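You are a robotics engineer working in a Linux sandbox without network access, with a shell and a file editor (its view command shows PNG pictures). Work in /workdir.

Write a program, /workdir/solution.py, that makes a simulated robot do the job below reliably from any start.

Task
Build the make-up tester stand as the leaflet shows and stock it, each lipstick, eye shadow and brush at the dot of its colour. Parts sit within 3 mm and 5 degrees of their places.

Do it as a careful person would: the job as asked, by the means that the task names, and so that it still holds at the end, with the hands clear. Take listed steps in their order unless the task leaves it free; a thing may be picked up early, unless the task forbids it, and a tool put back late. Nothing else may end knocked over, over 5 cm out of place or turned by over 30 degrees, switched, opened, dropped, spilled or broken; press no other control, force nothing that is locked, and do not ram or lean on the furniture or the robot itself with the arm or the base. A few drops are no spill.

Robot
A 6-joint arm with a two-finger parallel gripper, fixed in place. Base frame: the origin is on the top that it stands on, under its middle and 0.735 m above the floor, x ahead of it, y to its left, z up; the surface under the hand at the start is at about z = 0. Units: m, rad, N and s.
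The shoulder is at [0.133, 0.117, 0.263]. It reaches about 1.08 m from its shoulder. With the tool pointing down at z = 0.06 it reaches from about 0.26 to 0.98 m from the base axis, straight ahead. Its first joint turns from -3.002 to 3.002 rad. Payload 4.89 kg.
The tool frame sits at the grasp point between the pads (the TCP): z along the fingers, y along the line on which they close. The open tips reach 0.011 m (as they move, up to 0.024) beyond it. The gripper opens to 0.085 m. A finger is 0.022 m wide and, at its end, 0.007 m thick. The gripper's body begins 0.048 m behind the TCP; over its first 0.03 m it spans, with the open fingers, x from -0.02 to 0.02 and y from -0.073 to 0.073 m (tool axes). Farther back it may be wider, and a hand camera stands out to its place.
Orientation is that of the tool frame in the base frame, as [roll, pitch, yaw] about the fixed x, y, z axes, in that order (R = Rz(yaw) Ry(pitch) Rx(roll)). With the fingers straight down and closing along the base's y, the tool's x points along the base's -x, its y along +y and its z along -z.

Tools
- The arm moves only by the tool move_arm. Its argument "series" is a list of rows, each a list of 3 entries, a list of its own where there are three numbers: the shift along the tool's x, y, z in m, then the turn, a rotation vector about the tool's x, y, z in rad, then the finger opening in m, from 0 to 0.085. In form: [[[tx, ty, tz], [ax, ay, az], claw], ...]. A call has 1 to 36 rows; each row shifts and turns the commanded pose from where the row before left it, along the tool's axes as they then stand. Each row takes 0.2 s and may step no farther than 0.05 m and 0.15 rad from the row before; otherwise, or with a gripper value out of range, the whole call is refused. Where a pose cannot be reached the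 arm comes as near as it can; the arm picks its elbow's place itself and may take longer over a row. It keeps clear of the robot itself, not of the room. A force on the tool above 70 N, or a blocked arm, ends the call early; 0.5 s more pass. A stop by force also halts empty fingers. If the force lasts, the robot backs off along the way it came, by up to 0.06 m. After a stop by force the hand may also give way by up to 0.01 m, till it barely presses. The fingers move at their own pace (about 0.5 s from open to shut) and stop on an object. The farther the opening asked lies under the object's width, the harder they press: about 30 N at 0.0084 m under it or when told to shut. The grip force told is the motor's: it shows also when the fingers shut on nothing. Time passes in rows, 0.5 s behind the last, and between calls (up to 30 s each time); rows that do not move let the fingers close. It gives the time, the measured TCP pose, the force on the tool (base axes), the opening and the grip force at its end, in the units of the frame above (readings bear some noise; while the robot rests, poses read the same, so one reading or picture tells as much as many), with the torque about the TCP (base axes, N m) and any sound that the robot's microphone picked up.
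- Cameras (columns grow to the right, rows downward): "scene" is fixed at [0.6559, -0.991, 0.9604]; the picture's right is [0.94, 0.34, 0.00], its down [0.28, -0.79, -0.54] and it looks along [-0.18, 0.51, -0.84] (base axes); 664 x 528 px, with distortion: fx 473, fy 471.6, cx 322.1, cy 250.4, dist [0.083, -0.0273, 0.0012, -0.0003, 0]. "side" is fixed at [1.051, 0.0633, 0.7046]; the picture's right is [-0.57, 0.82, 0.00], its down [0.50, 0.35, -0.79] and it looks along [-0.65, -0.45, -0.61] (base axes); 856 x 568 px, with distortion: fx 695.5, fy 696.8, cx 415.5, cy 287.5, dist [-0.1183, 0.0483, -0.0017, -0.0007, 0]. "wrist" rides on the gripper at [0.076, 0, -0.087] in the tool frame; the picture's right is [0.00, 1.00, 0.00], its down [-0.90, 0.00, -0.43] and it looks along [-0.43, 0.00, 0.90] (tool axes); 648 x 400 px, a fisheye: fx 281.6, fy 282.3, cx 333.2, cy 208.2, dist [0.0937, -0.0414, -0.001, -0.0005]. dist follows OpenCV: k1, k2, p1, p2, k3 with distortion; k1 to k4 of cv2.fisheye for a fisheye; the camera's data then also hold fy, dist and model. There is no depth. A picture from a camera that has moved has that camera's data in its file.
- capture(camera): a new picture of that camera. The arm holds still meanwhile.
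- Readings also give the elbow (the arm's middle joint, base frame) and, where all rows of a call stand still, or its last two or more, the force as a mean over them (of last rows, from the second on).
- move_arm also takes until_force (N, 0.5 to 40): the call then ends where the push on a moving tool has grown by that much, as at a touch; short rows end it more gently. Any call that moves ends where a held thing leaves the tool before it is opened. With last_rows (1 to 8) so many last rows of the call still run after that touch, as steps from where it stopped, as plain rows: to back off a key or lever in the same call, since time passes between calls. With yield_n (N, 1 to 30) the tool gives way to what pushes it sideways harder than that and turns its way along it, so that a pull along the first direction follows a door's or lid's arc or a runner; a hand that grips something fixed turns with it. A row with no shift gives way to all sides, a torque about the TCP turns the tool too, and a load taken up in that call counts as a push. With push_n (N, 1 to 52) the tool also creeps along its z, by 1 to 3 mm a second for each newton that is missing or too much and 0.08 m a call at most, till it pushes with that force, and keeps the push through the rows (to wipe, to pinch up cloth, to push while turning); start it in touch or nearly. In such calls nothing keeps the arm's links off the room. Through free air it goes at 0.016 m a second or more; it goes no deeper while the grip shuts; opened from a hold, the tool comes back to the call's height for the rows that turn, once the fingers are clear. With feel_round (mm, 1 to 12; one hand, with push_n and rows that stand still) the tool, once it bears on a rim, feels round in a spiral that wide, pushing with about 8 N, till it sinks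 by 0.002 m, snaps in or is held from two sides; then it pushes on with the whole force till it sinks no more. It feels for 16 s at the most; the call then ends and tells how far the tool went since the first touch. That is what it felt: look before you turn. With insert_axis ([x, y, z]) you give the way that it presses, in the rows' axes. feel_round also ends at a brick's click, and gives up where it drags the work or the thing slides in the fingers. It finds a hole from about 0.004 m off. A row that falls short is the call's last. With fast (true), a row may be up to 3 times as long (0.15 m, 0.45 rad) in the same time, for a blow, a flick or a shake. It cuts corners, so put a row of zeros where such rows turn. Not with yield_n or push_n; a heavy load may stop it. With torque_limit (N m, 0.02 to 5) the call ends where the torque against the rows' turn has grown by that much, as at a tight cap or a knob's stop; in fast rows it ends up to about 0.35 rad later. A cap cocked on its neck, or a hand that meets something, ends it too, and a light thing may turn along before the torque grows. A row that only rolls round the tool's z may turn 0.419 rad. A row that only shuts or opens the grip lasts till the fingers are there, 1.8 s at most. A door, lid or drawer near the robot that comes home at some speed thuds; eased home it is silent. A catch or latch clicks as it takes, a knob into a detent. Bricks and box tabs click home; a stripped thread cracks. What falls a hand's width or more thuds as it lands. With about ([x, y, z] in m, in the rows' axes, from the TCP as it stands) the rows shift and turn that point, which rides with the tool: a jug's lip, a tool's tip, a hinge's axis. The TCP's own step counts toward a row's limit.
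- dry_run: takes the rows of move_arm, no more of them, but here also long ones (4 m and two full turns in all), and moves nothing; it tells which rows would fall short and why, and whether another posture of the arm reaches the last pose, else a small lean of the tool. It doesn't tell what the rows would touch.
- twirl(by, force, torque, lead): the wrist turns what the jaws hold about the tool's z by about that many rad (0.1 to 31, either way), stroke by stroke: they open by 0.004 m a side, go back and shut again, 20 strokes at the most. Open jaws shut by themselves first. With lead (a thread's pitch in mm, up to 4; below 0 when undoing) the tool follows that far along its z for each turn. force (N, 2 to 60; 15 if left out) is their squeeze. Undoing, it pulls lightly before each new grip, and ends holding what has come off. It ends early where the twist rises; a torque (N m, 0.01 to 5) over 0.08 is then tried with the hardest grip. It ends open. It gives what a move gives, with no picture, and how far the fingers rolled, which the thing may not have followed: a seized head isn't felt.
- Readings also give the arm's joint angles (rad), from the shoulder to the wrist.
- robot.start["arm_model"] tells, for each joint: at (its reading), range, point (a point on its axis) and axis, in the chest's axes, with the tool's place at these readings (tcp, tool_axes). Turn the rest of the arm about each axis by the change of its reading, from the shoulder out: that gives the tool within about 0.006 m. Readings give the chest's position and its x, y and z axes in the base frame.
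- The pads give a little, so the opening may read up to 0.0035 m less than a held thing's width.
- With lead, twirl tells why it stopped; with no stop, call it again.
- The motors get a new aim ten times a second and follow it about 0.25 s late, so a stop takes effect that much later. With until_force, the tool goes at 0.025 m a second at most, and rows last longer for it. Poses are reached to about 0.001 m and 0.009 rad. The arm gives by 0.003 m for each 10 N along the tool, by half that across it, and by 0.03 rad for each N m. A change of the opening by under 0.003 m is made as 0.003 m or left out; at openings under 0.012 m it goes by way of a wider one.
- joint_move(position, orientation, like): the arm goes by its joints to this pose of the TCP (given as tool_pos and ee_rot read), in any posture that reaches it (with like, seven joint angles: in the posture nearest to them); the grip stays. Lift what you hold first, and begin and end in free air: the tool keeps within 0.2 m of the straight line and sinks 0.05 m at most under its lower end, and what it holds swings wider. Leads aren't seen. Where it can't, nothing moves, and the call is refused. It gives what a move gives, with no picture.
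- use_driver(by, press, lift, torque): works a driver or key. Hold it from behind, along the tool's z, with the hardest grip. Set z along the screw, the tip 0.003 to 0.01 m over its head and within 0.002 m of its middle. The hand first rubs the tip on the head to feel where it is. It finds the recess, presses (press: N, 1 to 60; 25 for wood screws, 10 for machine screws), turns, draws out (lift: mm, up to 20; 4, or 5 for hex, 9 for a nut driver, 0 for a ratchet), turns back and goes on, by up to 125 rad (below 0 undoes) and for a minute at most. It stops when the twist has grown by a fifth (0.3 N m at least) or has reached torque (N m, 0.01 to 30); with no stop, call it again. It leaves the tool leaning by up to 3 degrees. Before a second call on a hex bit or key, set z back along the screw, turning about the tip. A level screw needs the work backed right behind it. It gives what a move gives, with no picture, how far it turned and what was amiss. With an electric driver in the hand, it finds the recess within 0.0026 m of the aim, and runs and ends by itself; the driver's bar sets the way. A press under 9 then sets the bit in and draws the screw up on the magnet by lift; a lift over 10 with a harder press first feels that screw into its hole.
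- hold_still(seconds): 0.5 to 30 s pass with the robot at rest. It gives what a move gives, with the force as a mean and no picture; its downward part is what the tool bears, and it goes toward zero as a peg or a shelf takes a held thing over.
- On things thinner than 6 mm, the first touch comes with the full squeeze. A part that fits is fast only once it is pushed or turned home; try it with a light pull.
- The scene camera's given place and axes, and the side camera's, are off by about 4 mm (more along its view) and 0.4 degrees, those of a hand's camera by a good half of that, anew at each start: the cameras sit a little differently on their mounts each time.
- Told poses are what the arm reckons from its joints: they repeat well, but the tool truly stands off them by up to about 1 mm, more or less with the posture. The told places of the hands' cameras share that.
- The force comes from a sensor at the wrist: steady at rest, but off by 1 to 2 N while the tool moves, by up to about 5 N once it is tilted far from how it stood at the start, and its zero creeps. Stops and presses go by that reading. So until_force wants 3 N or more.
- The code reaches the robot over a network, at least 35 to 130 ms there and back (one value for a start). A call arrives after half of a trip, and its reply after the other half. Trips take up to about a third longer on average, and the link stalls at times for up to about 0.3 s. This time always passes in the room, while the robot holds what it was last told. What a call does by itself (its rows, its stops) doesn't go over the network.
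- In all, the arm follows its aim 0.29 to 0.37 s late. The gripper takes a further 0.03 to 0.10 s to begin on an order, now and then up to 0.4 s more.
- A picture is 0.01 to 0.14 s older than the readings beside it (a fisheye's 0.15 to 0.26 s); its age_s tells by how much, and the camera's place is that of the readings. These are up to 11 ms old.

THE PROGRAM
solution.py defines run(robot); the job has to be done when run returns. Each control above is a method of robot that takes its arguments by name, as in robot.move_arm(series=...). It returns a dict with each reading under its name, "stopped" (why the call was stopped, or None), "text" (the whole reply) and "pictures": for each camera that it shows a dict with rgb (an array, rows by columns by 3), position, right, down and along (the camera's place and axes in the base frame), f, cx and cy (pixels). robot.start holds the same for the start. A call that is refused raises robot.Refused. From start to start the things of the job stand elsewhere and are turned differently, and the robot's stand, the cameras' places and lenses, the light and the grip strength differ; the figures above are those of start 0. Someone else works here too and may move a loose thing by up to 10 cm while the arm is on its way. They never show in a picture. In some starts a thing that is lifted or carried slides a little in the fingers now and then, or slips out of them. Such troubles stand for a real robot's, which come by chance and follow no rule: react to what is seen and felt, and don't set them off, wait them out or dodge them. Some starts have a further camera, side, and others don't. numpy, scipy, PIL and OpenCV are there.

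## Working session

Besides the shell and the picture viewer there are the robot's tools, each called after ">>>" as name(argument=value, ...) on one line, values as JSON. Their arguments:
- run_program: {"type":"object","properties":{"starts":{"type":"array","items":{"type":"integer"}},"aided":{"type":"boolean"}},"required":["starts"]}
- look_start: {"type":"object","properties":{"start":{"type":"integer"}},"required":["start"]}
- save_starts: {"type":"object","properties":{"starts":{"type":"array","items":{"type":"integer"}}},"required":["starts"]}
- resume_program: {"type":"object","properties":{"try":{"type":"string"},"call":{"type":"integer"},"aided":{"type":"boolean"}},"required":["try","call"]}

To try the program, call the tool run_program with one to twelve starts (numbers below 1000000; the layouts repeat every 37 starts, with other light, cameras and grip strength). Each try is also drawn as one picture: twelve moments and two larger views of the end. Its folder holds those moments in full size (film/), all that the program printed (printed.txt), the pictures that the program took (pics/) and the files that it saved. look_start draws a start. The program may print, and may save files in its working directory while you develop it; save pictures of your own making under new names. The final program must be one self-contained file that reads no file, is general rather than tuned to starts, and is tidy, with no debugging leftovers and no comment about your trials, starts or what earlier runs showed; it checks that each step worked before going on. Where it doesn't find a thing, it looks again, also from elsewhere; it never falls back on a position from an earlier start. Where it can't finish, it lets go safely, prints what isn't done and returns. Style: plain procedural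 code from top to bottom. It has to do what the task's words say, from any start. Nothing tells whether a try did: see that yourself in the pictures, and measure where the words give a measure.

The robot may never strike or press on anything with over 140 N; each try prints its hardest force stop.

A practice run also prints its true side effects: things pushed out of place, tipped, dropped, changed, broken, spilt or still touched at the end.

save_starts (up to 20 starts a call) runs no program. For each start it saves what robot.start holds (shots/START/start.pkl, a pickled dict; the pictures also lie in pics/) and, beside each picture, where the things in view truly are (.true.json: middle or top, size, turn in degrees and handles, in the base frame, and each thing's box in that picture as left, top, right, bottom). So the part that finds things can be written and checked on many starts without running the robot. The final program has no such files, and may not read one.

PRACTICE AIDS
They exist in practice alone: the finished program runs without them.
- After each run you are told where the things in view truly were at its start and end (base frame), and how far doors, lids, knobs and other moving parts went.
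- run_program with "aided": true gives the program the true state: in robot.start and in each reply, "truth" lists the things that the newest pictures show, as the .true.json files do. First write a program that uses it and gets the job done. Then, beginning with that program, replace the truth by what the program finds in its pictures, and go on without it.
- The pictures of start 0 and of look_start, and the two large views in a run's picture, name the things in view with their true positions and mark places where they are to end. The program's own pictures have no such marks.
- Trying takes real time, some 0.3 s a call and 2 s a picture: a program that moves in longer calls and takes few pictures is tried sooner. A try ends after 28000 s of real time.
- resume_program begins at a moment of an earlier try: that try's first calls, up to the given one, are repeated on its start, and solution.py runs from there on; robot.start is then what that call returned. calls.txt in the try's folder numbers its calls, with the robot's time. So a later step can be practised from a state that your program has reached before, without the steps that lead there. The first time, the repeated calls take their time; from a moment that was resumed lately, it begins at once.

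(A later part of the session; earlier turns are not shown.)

View /workdir/v/a.png

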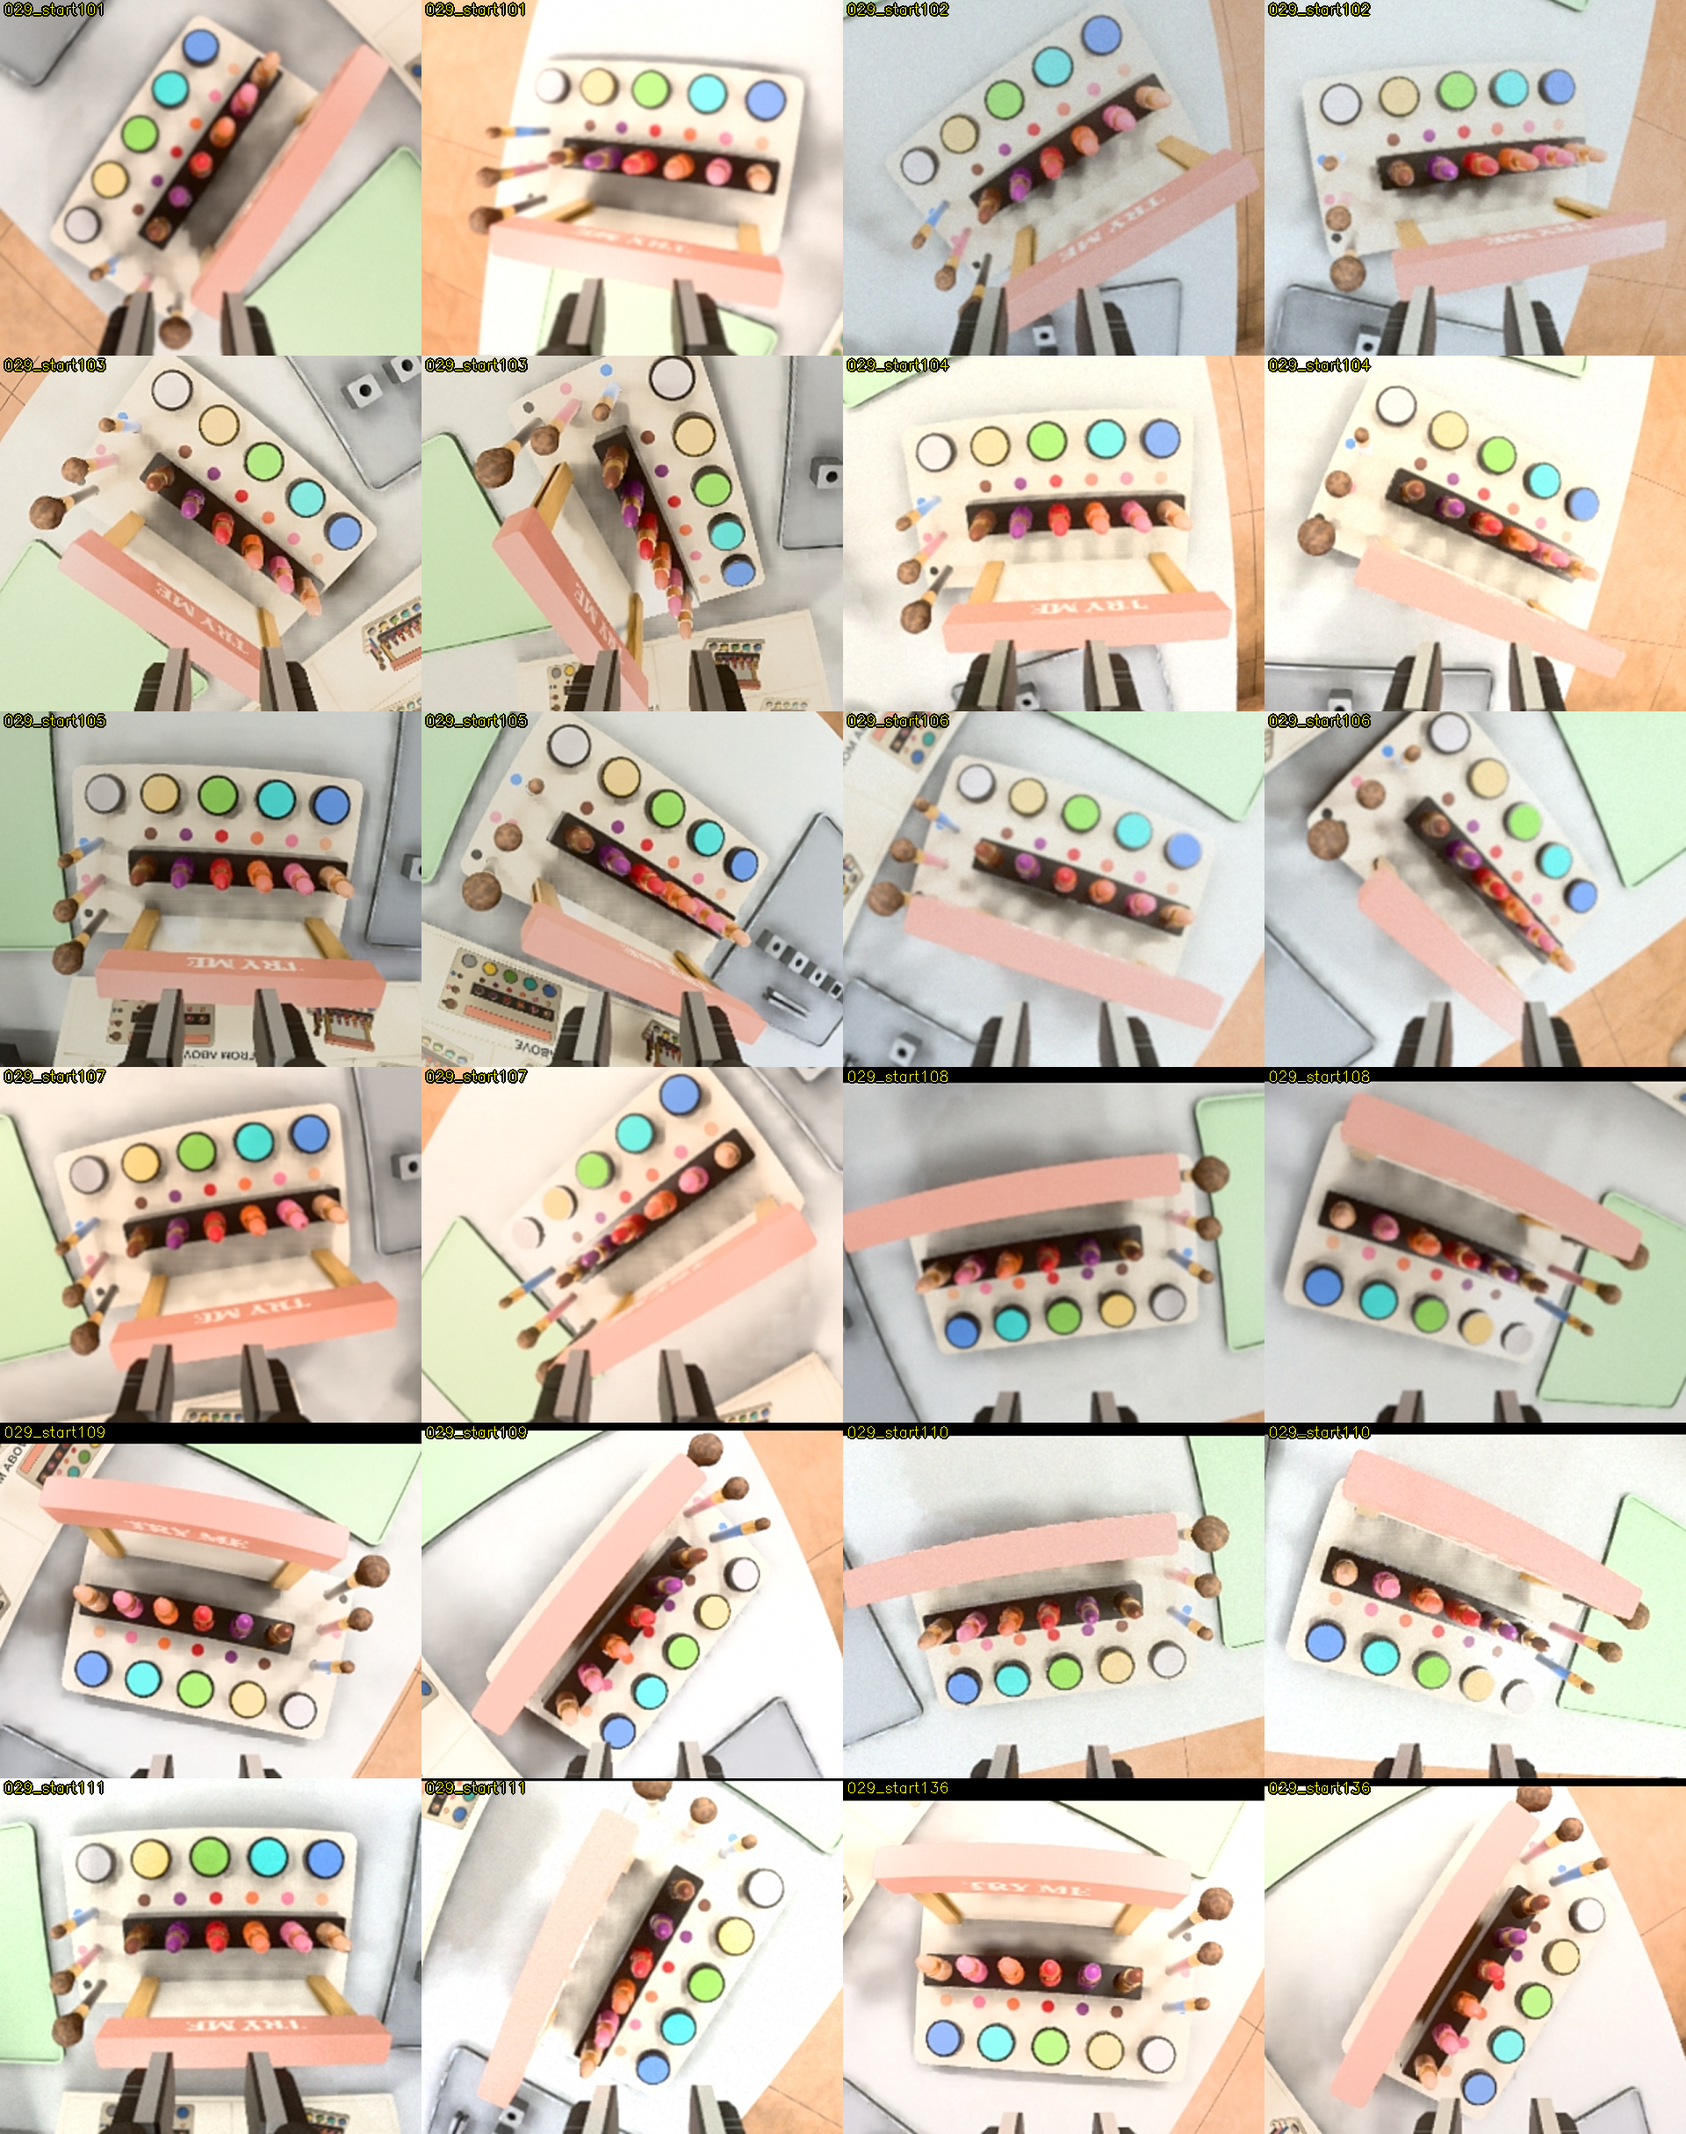

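```bash
sed -n 520,1020p /tmp/final_check.py
```

```text
# ------------------------------------------------------------------ fitting a shape to the edges in pictures

def outline(shape, eye):
    """The shape's edge points and their directions that face an eye given in its own frame."""
    places, ways = shape.edges[:, :3], shape.edges[:, 3:6]
    sight = unit(eye - places)
    facing = np.maximum((sight * shape.edges[:, 6:9]).sum(1), (sight * shape.edges[:, 9:]).sum(1)) > 0.06
    places, ways = [places[facing]], [ways[facing]]
    distance, bearing = np.hypot(eye[0], eye[1]), np.arctan2(eye[1], eye[0])
    for stretch in shape.profile:
        for (z0, r0), (z1, r1) in zip(stretch, stretch[1:]):
            count = max(1, int(np.hypot(z1 - z0, r1 - r0) / 1.5))
            share = (np.arange(count) + 0.5) / count
            z, r = (z0 + share * (z1 - z0)) * MM, (r0 + share * (r1 - r0)) * MM
            graze = (r + (r1 - r0) / (z1 - z0) * (eye[2] - z)) / max(distance, 1e-6)
            z, r, graze = (v[np.abs(graze) < 0.98] for v in (z, r, graze))
            for side in (-1, 1):
                a = bearing + side * np.arccos(graze)
                places.append(np.stack([r * np.cos(a), r * np.sin(a), z], 1))
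                normal = np.stack([np.cos(a), np.sin(a), 0 * a - (r1 - r0) / (z1 - z0)], 1)
                ways.append(unit(np.cross(normal, eye - places[-1])))
    for height, radius, half in shape.balls:
        stretch = np.array([radius, radius, half])
        towards = (eye - Z * height) / stretch
        first = unit(np.cross(towards, (0.01, 0.001, 1)))
        axes, near = np.array([first, np.cross(unit(towards), first), Z]), 1 / (towards @ towards)
        ring = circle(28) @ axes * np.sqrt(max(0, 1 - near)) + towards * near
        places.append(ring[ring[:, 2] > -0.3] * stretch + Z * height)
        ways.append(unit(np.cross(towards, ring[ring[:, 2] > -0.3]) * stretch))
    places, ways = np.vstack(places), np.vstack(ways)
    free = ~hidden_by(shape.opaque, places + unit(eye - places) * 0.002, eye, -0.0012)
    return places[free], ways[free]


def edge_points(view, shape, pose, screens, most=10 ** 4):
    """For each edge point in sight: its place, its pixel, and the edge's direction and normal in the picture."""
    places, ways = outline(shape, carried(inverse(pose), view.pose[:3, 3]))
    places, ways = (values[::len(places) // most + 1] for values in (places, ways))
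    seen = in_sight(view, carried(pose, places), screens)
    places, ways = places[seen], ways[seen]
    pixels = project(view, carried(pose, places))
    along = unit(project(view, carried(pose, places + ways * 1e-4)) - pixels)
    return places, pixels, along, along[:, ::-1] * (1, -1)


def contrast_along(profiles):
    contrast = length(profiles[:, 3:] - profiles[:, :-3])
    return (contrast[:, 1:] + contrast[:, :-1]) / 2


def match_edges(view, shape, pose, screens, reach):
    """The picture's edge that lies next to each edge point of the shape, with a weight."""
    places, pixels, along, normals = edge_points(view, shape, pose, screens)
    steps = np.arange(-2 * reach - 3, 2 * reach + 4) / 2
    across = pixels[:, None] + steps[:, None] * normals[:, None]
    colours = sum(sample(view.image, across + s * along[:, None]) for s in (-0.8, 0, 0.8)) / 3
    contrast, steps, rows = contrast_along(evened(colours)), steps[3:-3], np.arange(len(places))
    peaks = contrast[:, 1:-1] * (contrast[:, 1:-1] >= contrast[:, :-2]) * (contrast[:, 1:-1] > contrast[:, 2:])
    best = (np.minimum(peaks, 40 + 0.2 * peaks) * np.exp(-0.5 * (steps / (0.7 * reach)) ** 2)).argmax(1)
    weights = np.clip((peaks[rows, best] - 4) / 16, 0, 1)
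    # On the evened scale an edge seems shifted towards its dark side, so its place is taken on a steeper scale.
    contrast = contrast_along((colours + 8) ** 1.5)
    best = (contrast[:, 1:-1] * (np.abs(steps - steps[best, None]) < 0.6)).argmax(1)
    left, middle, right = (contrast[rows, best + i] for i in range(3))
    offset = steps[best] + np.clip(0.25 * (right - left) / np.maximum(2 * middle - left - right, 1e-6), -0.4, 0.4)
    return SimpleNamespace(view=view, places=places, normals=normals, weights=weights,
                           pixels=pixels + normals * offset[:, None])


def edge_errors(match, pose):
    return ((project(match.view, carried(pose, match.places)) - match.pixels) * match.normals).sum(1)


def nudged(pose, change, axes, pivot):
    """A pose after a shift and a turn, both in the given axes, the turn about a point of the part."""
    spin, centre = turn(axes @ change[3:]), carried(pose, pivot)
    return pose_of(centre + spin @ (pose[:3, 3] - centre) + axes @ change[:3], spin @ pose[:3, :3])


def best_nearby(views, shape, guess, screens, pivot, lever, span=0.008):
    """Among the poses near a guess, shifted over the table and turned on it, the one whose edges show best."""
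    ticks = np.linspace(-span, span, 15)
    turns = np.unique(np.clip(ticks[::2], -0.15 * lever, 0.15 * lever))
    changes = np.stack(np.meshgrid(ticks, ticks, turns), -1).reshape(-1, 3)
    votes, count = np.zeros(len(changes)), 20
    for view in views:
        places, pixels, along, normals = edge_points(view, shape, guess, screens, 120)
        points = carried(guess, places)
        ways = X, Y, np.cross(Z, points - carried(guess, pivot)) / max(lever, 1e-6)
        slopes = np.array([(project(view, points + way * 1e-4) - pixels) / 1e-4 for way in ways])
        shown = sample(view.slopes, pixels + np.tensordot(changes, slopes, 1))
        energy = np.einsum("cpk,pk->cp", shown, np.float32(squares(normals) - 0.5 * squares(along)))
        contrast = 1.5 * np.sqrt(np.maximum(energy, 0))
        votes, count = votes + np.minimum(contrast, 25 + 0.15 * contrast).sum(1), count + len(places)
    dx, dy, turned = changes[(votes * (1 - 0.02 * length(changes) / span)).argmax()]
    return votes.max() / count, nudged(guess, np.array([dx, dy, 0, 0, 0, turned / max(lever, 1e-6)]), np.eye(3), pivot)


def fit_shape(views, shape, guess, freedom, reaches, screens=NOTHING, axes=np.eye(3), pivot=np.zeros(3)):
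    """The pose near a guess at which a shape's edges lie on those of the pictures.

    The freedom says how far the pose may be off in each of its six ways; the reaches, how many pixels away an edge
    is looked for in each round. The result holds the pose, the count of the edge points that found their edge,
    their share of those in sight, and their share of all (the support).
    """
    freedom, change = np.array(freedom, float), np.zeros(6)
    for reach in reaches:
        matches = [match_edges(v, shape, nudged(guess, change * freedom, axes, pivot), screens, reach) for v in views]
        weights = np.concatenate([[]] + [m.weights for m in matches])
        if len(weights) < 8:
            return SimpleNamespace(pose=guess, count=0.0, share=0.0, support=0.0)

        def errors(c):
            pose = nudged(guess, c * freedom, axes, pivot)
            return np.concatenate([edge_errors(m, pose) for m in matches])

        slopes = np.stack([(errors(change + 1e-3 * e) - errors(change)) / 1e-3 for e in np.eye(6)], 1)
        for _ in range(4):
            error = errors(change)
            trust = weights / (1 + (error / (0.22 * reach)) ** 2) ** 2
            stiffness = slopes.T @ (slopes * trust[:, None]) + np.eye(6)
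            change = change - np.linalg.solve(stiffness, slopes.T @ (trust * error) + change)
    found = (np.abs(errors(change)) < 0.8) * np.minimum(1, 2 * weights)
    pose = nudged(guess, change * freedom, axes, pivot)
    whole = sum(len(outline(shape, carried(inverse(pose), view.pose[:3, 3]))[0]) for view in views)
    return SimpleNamespace(pose=pose, count=found.sum(), share=found.mean(), support=found.sum() / whole)


# ------------------------------------------------------------------ the arm

SHOULDER = np.array([0.06, 0.0, 0.263])
UPPER_ARM, FOREARM, SIDE_STEP, WRIST_STEP, HAND_LENGTH = 0.425, 0.392, 0.134, 0.1, 0.242
JOINT_LOW = np.array([-2.95, -1.63, 0.18, -1.13, 0.25, -3.03])
JOINT_HIGH = np.array([2.95, 1.93, 2.8, 4.74, 2.9, 3.03])
EASY_LOW = JOINT_LOW + (0.18, 0.18, 0.12, 0.18, 0.18, 0.17)
EASY_HIGH = JOINT_HIGH - (0.1, 0.1, 0.04, 0.1, 0.1, 0.17)
OPEN, SQUEEZE = 0.085, 0.009
DOWN = np.diag([-1.0, 1, -1])


def joints_at(pose):
    """The six joint angles that put the tool at a pose with the elbow up, or None if it is out of reach."""
    wrist = pose[:3, 3] - HAND_LENGTH * pose[:3, 2] - SHOULDER
    span = np.hypot(wrist[0], wrist[1])
    if span < SIDE_STEP + 0.04:
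        return None
    swing = np.arctan2(wrist[1], wrist[0]) - np.arcsin(SIDE_STEP / span)
    local = turn(-Z * swing)
    (ax, _, az), (wx, _, wz), (ahead, _, up) = local @ pose[:3, 0], local @ pose[:3, 2], local @ wrist
    pitch, lean = np.arctan2(-wx, -wz), np.arcsin(np.clip(local[1] @ pose[:3, 2], -1, 1))
    ahead, up = ahead - WRIST_STEP * np.cos(pitch), up + WRIST_STEP * np.sin(pitch)
    bend = (ahead ** 2 + up ** 2 - UPPER_ARM ** 2 - FOREARM ** 2) / (2 * UPPER_ARM * FOREARM)
    if abs(bend) > 1:
        return None
    elbow = np.arccos(bend)
    lift = np.arctan2(ahead, up) - np.arctan2(FOREARM * np.sin(elbow), UPPER_ARM + FOREARM * bend)
    zero = np.array([-np.cos(pitch), 0, np.sin(pitch)])
    roll = np.arctan2(local @ pose[:3, 0] @ np.cross(local @ pose[:3, 2], zero), ax * zero[0] + az * zero[2])
    joints = np.array([swing, lift, elbow, lift + elbow - pitch, np.pi / 2 - lean, roll])
    return joints if (joints > JOINT_LOW).all() and (joints < JOINT_HIGH).all() else None


def within_easy_reach(pose):
    joints = joints_at(pose)
    return joints is not None and (joints > EASY_LOW).all() and (joints < EASY_HIGH).all()


def arm_at(joints):
    """The poses of upper arm, forearm, wrist and tool at these joint angles."""
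    swing, lift, elbow, flex, lean, roll = joints
    upper = pose_of(SHOULDER, turn(Z * swing) @ turn(Y * lift))
    fore = upper @ pose_of(Z * UPPER_ARM, turn(Y * elbow))
    wrist = fore @ pose_of(Z * FOREARM + Y * SIDE_STEP, turn(-Y * flex))
    axes = turn(X * (np.pi / 2 - lean)) @ DOWN @ turn(Z * roll)
    return upper, fore, wrist, wrist @ pose_of(X * WRIST_STEP + HAND_LENGTH * axes[:, 2], axes)


def hand_pose(reading):
    return pose_of(reading["tool_pos"], Rotation.from_euler("xyz", reading["ee_rot"]).as_matrix())


def between(a, b, share):
    spin = turn(share * turn_of(b[:3, :3] @ a[:3, :3].T))
    return pose_of(a[:3, 3] + share * (b[:3, 3] - a[:3, 3]), spin @ a[:3, :3])


def apart(a, b):
    """Distance and angle between two poses."""
    return length(a[:3, 3] - b[:3, 3]), length(turn_of(a[:3, :3].T @ b[:3, :3]))


def line(a, b, step):
    """The poses after a on the straight way to b."""
    distance, angle = apart(a, b)
    count = max(1, int(np.ceil(distance / step)), int(np.ceil(angle / 0.13)))
    return [between(a, b, (i + 1) / count) for i in range(count)]


def note_reading(job, reading):
    job.reading, job.hand = reading, hand_pose(reading)


def move(job, poses=(), gap=None, step=0.04, rest=2, **options):
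    """Lead the tool from where it is in straight lines through some poses; returns why it stopped early, or None."""
    job.gap = job.gap if gap is None else float(np.clip(gap, 0, OPEN))
    stations = [job.hand]
    for pose in poses:
        stations += line(stations[-1], pose, step) if max(apart(stations[-1], pose)) > 2e-4 else []
    stations += stations[-1:] * rest
    steps = [inverse(a) @ b for a, b in zip(stations, stations[1:])]
    rows = [[np.round(s[:3, 3], 7).tolist(), np.round(turn_of(s[:3, :3]), 7).tolist(), job.gap] for s in steps]
    for first in range(0, len(rows), 36):
        note_reading(job, job.robot.move_arm(series=rows[first:first + 36], **options))
        if job.reading["stopped"]:
            break
    return job.reading["stopped"]


def holds(job):
    """Whether something keeps the fingers apart."""
    return job.reading["finger_gap"] > job.gap + 0.0015 and "left the tool" not in (job.reading["stopped"] or "")


def load_blocks(job):
    return NOTHING if job.load is None else placed(job.hold, job.load.shape.blocks)


def snapshot(job):
    """A picture of the hand camera. Its place is reckoned from the tool's, so that both have the same error."""
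    picture = job.robot.capture(camera="wrist")["pictures"]["wrist"]
    hand, load = placed(job.hand, hand_blocks(job.reading["finger_gap"])[:-3]), placed(job.hand, load_blocks(job))
    return make_view({**picture, "position": carried(job.hand, job.camera[:3, 3])}, job.mount, hand, load)


# ------------------------------------------------------------------ finding things by their colours

def tones(colours):
    """Redness, blueness and brightness on a logarithmic scale."""
    red, green, blue = np.moveaxis(np.log(np.asarray(colours, np.float32) + 25), -1, 0)
    return np.stack([red - green, blue - (red + green) / 2, (red + green + blue) / 3], -1)


def colour_match(seen, colour):
    """How well tones agree with a colour, from 0 to 1. Glare and shade make it paler or darker, seldom another hue."""
    wanted = tones(colour)
    strength = length(wanted[:2])
    way = wanted[:2] / max(strength, 1e-6)
    off = seen - wanted
    paler, other, darker = off[..., :2] @ way, off[..., :2] @ (way[1], -way[0]), off[..., 2]
    grain = 0.05 + 5 / np.exp(wanted[2])
    return np.exp(-0.5 * ((paler / (grain + 0.3 * strength)) ** 2 + (other / (grain + 0.1 * strength)) ** 2
                          + (darker / (0.7 - 0.12 * (wanted[2] - 1.5))) ** 2)).astype(np.float32)


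def colour_map(view, look):
    """How well each pixel has a colour, less how well its wide surroundings have it too."""
    key, size = (look.colour, look.width), (int(5 * look.width * view.focal[0] / max(view.pose[2, 3], 0.15)) | 1,) * 2
    if key not in view.maps and look.colour is DARK_LINE:
        light = view.tones[..., 2]
        view.maps[key] = np.clip((cv2.blur(light, size) - cv2.erode(light, np.ones((3, 3)))) / 0.3, 0, 1)
    elif key not in view.maps:
        match = colour_match(view.tones, look.colour)
        view.maps[key] = match - cv2.blur(match, size) if look.width < 0.1 else 0.5 * match
    return view.maps[key]


def colour_score(views, looks, poses):
    """The mean colour match of a thing's spots at each of many poses."""
    total, count = 0, 0
    for look in looks:
        points = np.einsum("nij,pj->npi", poses[:, :3, :3], look.points) + poses[:, None, :3, 3]
        for view in views:
            pixels = project(view, points)
            seen = sample(view.clear, pixels)
            total, count = total + (sample(colour_map(view, look), pixels) * seen).sum(1), count + seen.sum(1)
    return total / (count + 0.15 * sum(len(look.points) for look in looks))


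def laid_out(places, rest, anchor):
    """Poses of a resting thing from rows of x, y, z and yaw; x and y are those of its anchor point."""
    poses = np.tile(np.eye(4), (len(places), 1, 1))
    poses[:, :3, :3] = Rotation.from_rotvec(places[:, 3:] * Z).as_matrix()
    poses[:, :3, 3] = places[:, :3]
    return poses @ shifted(rest, -carried(rest, anchor) * (1, 1, 0))


def spread_best(scores, places, spacing, count):
    """The indices of the best scores, no two of them at nearly the same place."""
    chosen, scores = [], scores.copy()
    while len(chosen) < count and scores.max() > 0:
        chosen.append(scores.argmax())
        scores[length(places - places[chosen[-1]]) < spacing] = 0
    return np.array(chosen, int)


def candidates(views, thing, rest, middle, radius, screens, decks=NOTHING, count=4):
    """The likeliest poses of a thing at rest near a place, on the table or on a deck, with their colour scores."""
    found, step = [], max(0.003, thing.looks[0].width / (5 if thing.period else 8))
    span = np.arange(-radius, radius, step)
    grid = np.stack(np.meshgrid(span + middle[0], span + middle[1], [0.002], [0.0]), -1).reshape(-1, 4)
    for deck in decks:
        grid[length(nearest_in(deck, grid[:, :3]) - grid[:, :3]) < 1e-6, 2] = deck[2] + deck[14]
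    lever = np.ptp(thing.points @ rest[:3, :3].T, axis=0)[:2].max() / 2
    period = thing.period if rest[2, 2] > 0.5 else 2 * np.pi
    yaws = np.arange(0, period, max(0.05, step / lever)) if period else np.zeros(1)
    for look in thing.looks[:4] if thing.seat is None else thing.looks[:1]:
        anchor = look.points[0]
        points = grid[:, :3] + Z * carried(rest, anchor)[2]
        pixels = [project(view, points) for view in views]
        seen = [sample(view.clear, p) for view, p in zip(views, pixels)]
        shown = [sample(colour_map(view, look), p) if period else colour_match(sample(view.tones, p), look.colour)
                 for view, p in zip(views, pixels)]
        scores = (np.array(shown) * seen).sum(0) / (sum(seen) + 0.3)
        good = np.flatnonzero(scores > 0.08)
        good = good[sum(in_sight(view, points[good], screens) * 1 for view in views) >= len(views) / 2]
        if not len(good):
            continue
        if period:
            good = good[spread_best(scores[good], grid[good], 2 * step, 12 if thing.seat is None else 90)]
        places = (grid[good, None] + yaws[:, None] * (0, 0, 0, 1)).reshape(-1, 4)
        poses = laid_out(places, rest, anchor)
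        for place in places[spread_best(colour_score(views, thing.looks, poses), poses[:, :3, 3], 0.015, count)]:
            steps = np.stack(np.meshgrid(*[[0, -1, 1]] * 2, [0], [0, -1, 1] if period else [0]), -1).reshape(-1, 4)
            for size in (2, 2, 1, 1, 1, 0.5, 0.5, 0.25):
                tried = place + steps * size * step / (1, 1, 1, lever)
                scores = colour_score(views, thing.looks, laid_out(tried, rest, anchor))
                place = tried[scores.argmax()]
            found.append((scores.max(), laid_out(place[None], rest, anchor)[0]))
    if not found:
        return []
    scores, poses = map(np.array, zip(*found))
    return [(scores[i], poses[i]) for i in spread_best(scores, poses[:, :3, 3], 0.012, count)]


def painted(thing):
    return [look for look in thing.looks if look.colour is not DARK_LINE]


def tones_shown(views, thing, pose, screens):
    """For each of a thing's colours, the tones of those of its spots that are in sight at a pose."""
    shown = []
    for look in painted(thing):
        points, found = carried(pose, look.points), [np.empty((0, 3))]
        for view in views:
            seen = in_sight(view, points, screens)
            for own in placed(pose, thing.shape.opaque):
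                seen &= (length(nearest_in(own, points) - points) < 1e-4) | ~hidden_by(own, points, view.pose[:3, 3])
            found.append(sample(view.tones, project(view, points[seen])))
        shown.append(np.vstack(found))
    return shown


def guises(thing, pose):
    """A thing as it may look at a pose. On a fallen part the lamps may shine so that its colours are paler."""
    if is_upright(pose) or not thing.lost:
        return [thing]
    looks = [spots(tuple(255 - 255 * (1 - np.array(look.colour) / 255) ** 1.8), look.width / MM, look.points / MM)
             for look in painted(thing)]
    return [thing, SimpleNamespace(**{**vars(thing), "looks": looks})]


def colour_proof(views, thing, pose, screens):
    """How well the worst of a thing's colours shows at a pose."""
    shown = tones_shown(views, thing, pose, screens)
    return max(min([(colour_match(seen, look.colour).sum() + 0.5) / (len(seen) + 0.5)
                    for seen, look in zip(shown, painted(guise))], default=0.3) for guise in guises(thing, pose))


def plate_candidates(views, thing, middle, radius, count=20):
    """The likeliest poses of an upright plate with no colour of its own: where all views agree on its upper edge."""
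    (long, _, high), step = np.ptp(thing.points, axis=0), 0.0012
    span = np.arange(-radius, radius, step)
    grid = np.stack(np.meshgrid(span + middle[0], span + middle[1], [high + 0.003]), -1)[:, :, 0]
    slopes = []
    for view in views:
        pixels = project(view, grid)
        slopes.append((slopes_of(cv2.GaussianBlur(sample(view.image, pixels), (0, 0), 0.8)),
                       cv2.erode(sample(view.clear, pixels), np.ones((7, 7)))))
    best, yaws, half = np.zeros(grid.shape[:2]), np.zeros(grid.shape[:2]), int(long / step / 2)
    for yaw in np.arange(0, np.pi, 0.025):
        c, s = np.cos(yaw), np.sin(yaw)
        factors = np.float32(squares(np.array([-s, c])) - 4 * squares(np.array([c, s])))
        edges = [cv2.dilate(np.sqrt(np.clip(m @ factors / 16, 0, 1)), np.ones((3, 3))) * seen + 0.7 * (1 - seen)
                 for m, seen in slopes]
        agreed = np.prod(edges, 0) * (sum(seen for _, seen in slopes) > 1.5)
        ruler, end = np.zeros((2 * half + 1,) * 2, np.float32), np.int32(np.round([c * half, s * half]))
        cv2.line(ruler, half - end, half + end, 1)
        score = cv2.filter2D(agreed, -1, ruler / ruler.sum(), borderType=cv2.BORDER_CONSTANT)
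        yaws[score > best], best = yaw, np.maximum(best, score)
    best, yaws, grid = best.ravel(), yaws.ravel(), grid.reshape(-1, 3)
    return [(best[i], upright(*grid[i, :2], 0.003, yaws[i])) for i in spread_best(best, grid, 0.01, count)]


# ------------------------------------------------------------------ keeping clear

ACROSS, AHEAD = pose_of(axes=turn(-X * np.pi / 2)), pose_of(axes=turn(Y * np.pi / 2))
TABLE = block(4000, 4000, (-100, 0))
ROBOT_STAND = np.array([block((-125, 155), (-215, 135), (50, 104)), rod(220, (0, 60)),
                        block((-110, -40), (-200, -130), (100, 1200), 35)])
ROBOT_COLUMN = placed(upright(*SHOULDER[:2], 0), [rod(155, (100, 335))])
ARM_LINKS = [np.vstack([placed(ACROSS, [rod(126, (40, 220))]), block(104, (86, 190), (0, 425), 52)]),
             np.vstack([placed(ACROSS, [rod(126, (-60, 205))]), rod(96, (0, 392))]),
             np.vstack([placed(ACROSS, [rod(92, (-190, 0))]), placed(AHEAD, [rod(92, (-60, 100))])])]


def arm_blocks(postures):
    """For each row of joint angles: the shoulder's housing, upper arm, elbow, forearm and the wrist's two housings."""
    frames = np.array([arm_at(joints) for joints in postures])
    return np.concatenate([placed(frames[:, i], links) for i, links in enumerate(ARM_LINKS)], 1)


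def standing(job, but=()):
    """The things whose places are known, without the one in the hand."""
    return [t for t in job.things if t.pose is not None and t is not job.load and not any(t is b for b in but)]


def blocks_of(things):
    return np.vstack([NOTHING] + [placed(thing.pose, thing.shape.blocks) for thing in things])


def obstacles(job, but=()):
    return np.vstack([TABLE, ROBOT_STAND, blocks_of(standing(job, but))] + [part.holder for part in job.parts])


def room(poses, gap, world, load=NOTHING):
    """The clearance of arm, hand and load (blocks in the tool's frame) at each pose; -1 where it is out of reach."""
    joints = [joints_at(pose) for pose in poses]
    reached = [i for i, angles in enumerate(joints) if angles is not None]
    result = np.full(len(poses), -1.0)
    if reached:
        hands = placed([poses[i] for i in reached], np.vstack([hand_blocks(gap), load]))
        arms = arm_blocks([joints[i] for i in reached])
        ends = np.concatenate([hands, arms[:, 5:]], 1)
        result[reached] = np.min([clearance(hands, world), clearance(arms, world, 0.04) - 0.01,
                                  clearance(ends, arms[:, :2], 0.04) - 0.01, clearance(ends, ROBOT_COLUMN)], 0)
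    return result


# ------------------------------------------------------------------ ways through the room

def raised(pose, rise):
    """A pose this much higher, moved towards or away from the robot as far as the arm needs."""
    out = unit((pose[:3, 3] - SHOULDER) * (1, 1, 0))
    choices = (shifted(pose, Z * rise + out * d) for d in (0, -0.015, 0.015, -0.03, 0.03, -0.06, 0.06, -0.1))
    return next((choice for choice in choices if within_easy_reach(choice)), None) if rise else pose


def lowest(job, pose):
    """The height of the lowest point of the fingers and their load."""
    return bottom_of(placed(pose, np.vstack([hand_blocks(job.gap)[:2], load_blocks(job)])))


def swept(a, b):
    """The poses from a to b with all joints turning evenly."""
    first, last = joints_at(a), joints_at(b)
    count = int(max(np.abs((last - first) * (1, 1, 1, 0.5, 0.5, 0.5)).max() / 0.06, apart(a, b)[0] / 0.035)) + 1
    return [arm_at(first + (last - first) * i / count)[3] for i in range(count + 1)]


def is_clear(way, gap, world, load, margin):
    """Whether the straight lines through some poses keep a margin; where it is tight they are tried in small steps."""
    free = room(way, gap, world, load)
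    if free.min() <= margin:
        return False
    steps = []
    for a, b, least in zip(way, way[1:], np.minimum(free[:-1], free[1:])):
        stride = np.dot(apart(a, b), (1, 0.15))
        count = int(stride / max(0.004, 2 * (least - margin))) + 1
        steps += [between(a, b, i / count) for i in range(1, count)]
    return not steps or room(steps, gap, world, load).min() > margin


def ways_up(job, pose, height, world, load):
    """The clear ways from a pose to where the fingers and their load are this high, the most direct ones first."""
    out, back = unit((pose[:3, 3] - SHOULDER) * (1, 1, 0)), -pose[:3, 2]
    free, side = room([pose], job.gap, world, load)[0], np.cross(Z, out)
    asides = [0 * Z, 0.03 * back, 0.03 * out, 0.06 * back, 0.06 * out] + [d * side for d in (0.04, -0.04, 0.15, -0.15)]
    margins = sorted({min(margin, free - 0.001) for margin in (0.006, 0.002)}, reverse=True)
    for least, aside, spread in product(margins, asides, (0, 0.08)):
        corner = shifted(pose, aside)
        top = raised(shifted(corner, out * spread), max(1e-4, height - lowest(job, corner)))
        if top is not None and room([top], job.gap, world, load)[0] > 0.005:
            way = [pose] + line(pose, corner, 0.02) + line(corner, top, 0.02)
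            if free == -1 or is_clear(way, job.gap, world, load, least):
                yield [corner, top]


def route(job, start, goal):
    """A clear way between two poses: straight if they are close, else up, across and down. None if there is none."""
    world, load = obstacles(job), load_blocks(job)
    ends = room([start, goal], job.gap, world, load)
    if ends[1] < 0:
        return None
    if ends[0] > 0 and length(start[:2, 3] - goal[:2, 3]) < 0.09 and apart(start, goal)[1] < 0.6:
        if is_clear(swept(start, goal), job.gap, world, load, np.clip(0.7 * ends.min(), 0.003, 0.015)):
            return swept(start, goal)[1:]
    slid = np.vstack([load, placed(pose_of(Z * 0.022), load)])
    heights = (0.16 if job.load is None else 0.095) + np.array([0, 0.03, 0.06, 0.1, 0.15, 0.21])
    demands = (1, 0.012, slid), (1, 0.006, slid), (3, 0.006, load), (4, 0.001, load)
    for (count, margin, carried_blocks), height in product(demands, heights):
        ups, downs = (list(islice(ways_up(job, end, height, world, load), count)) for end in (start, goal))
```

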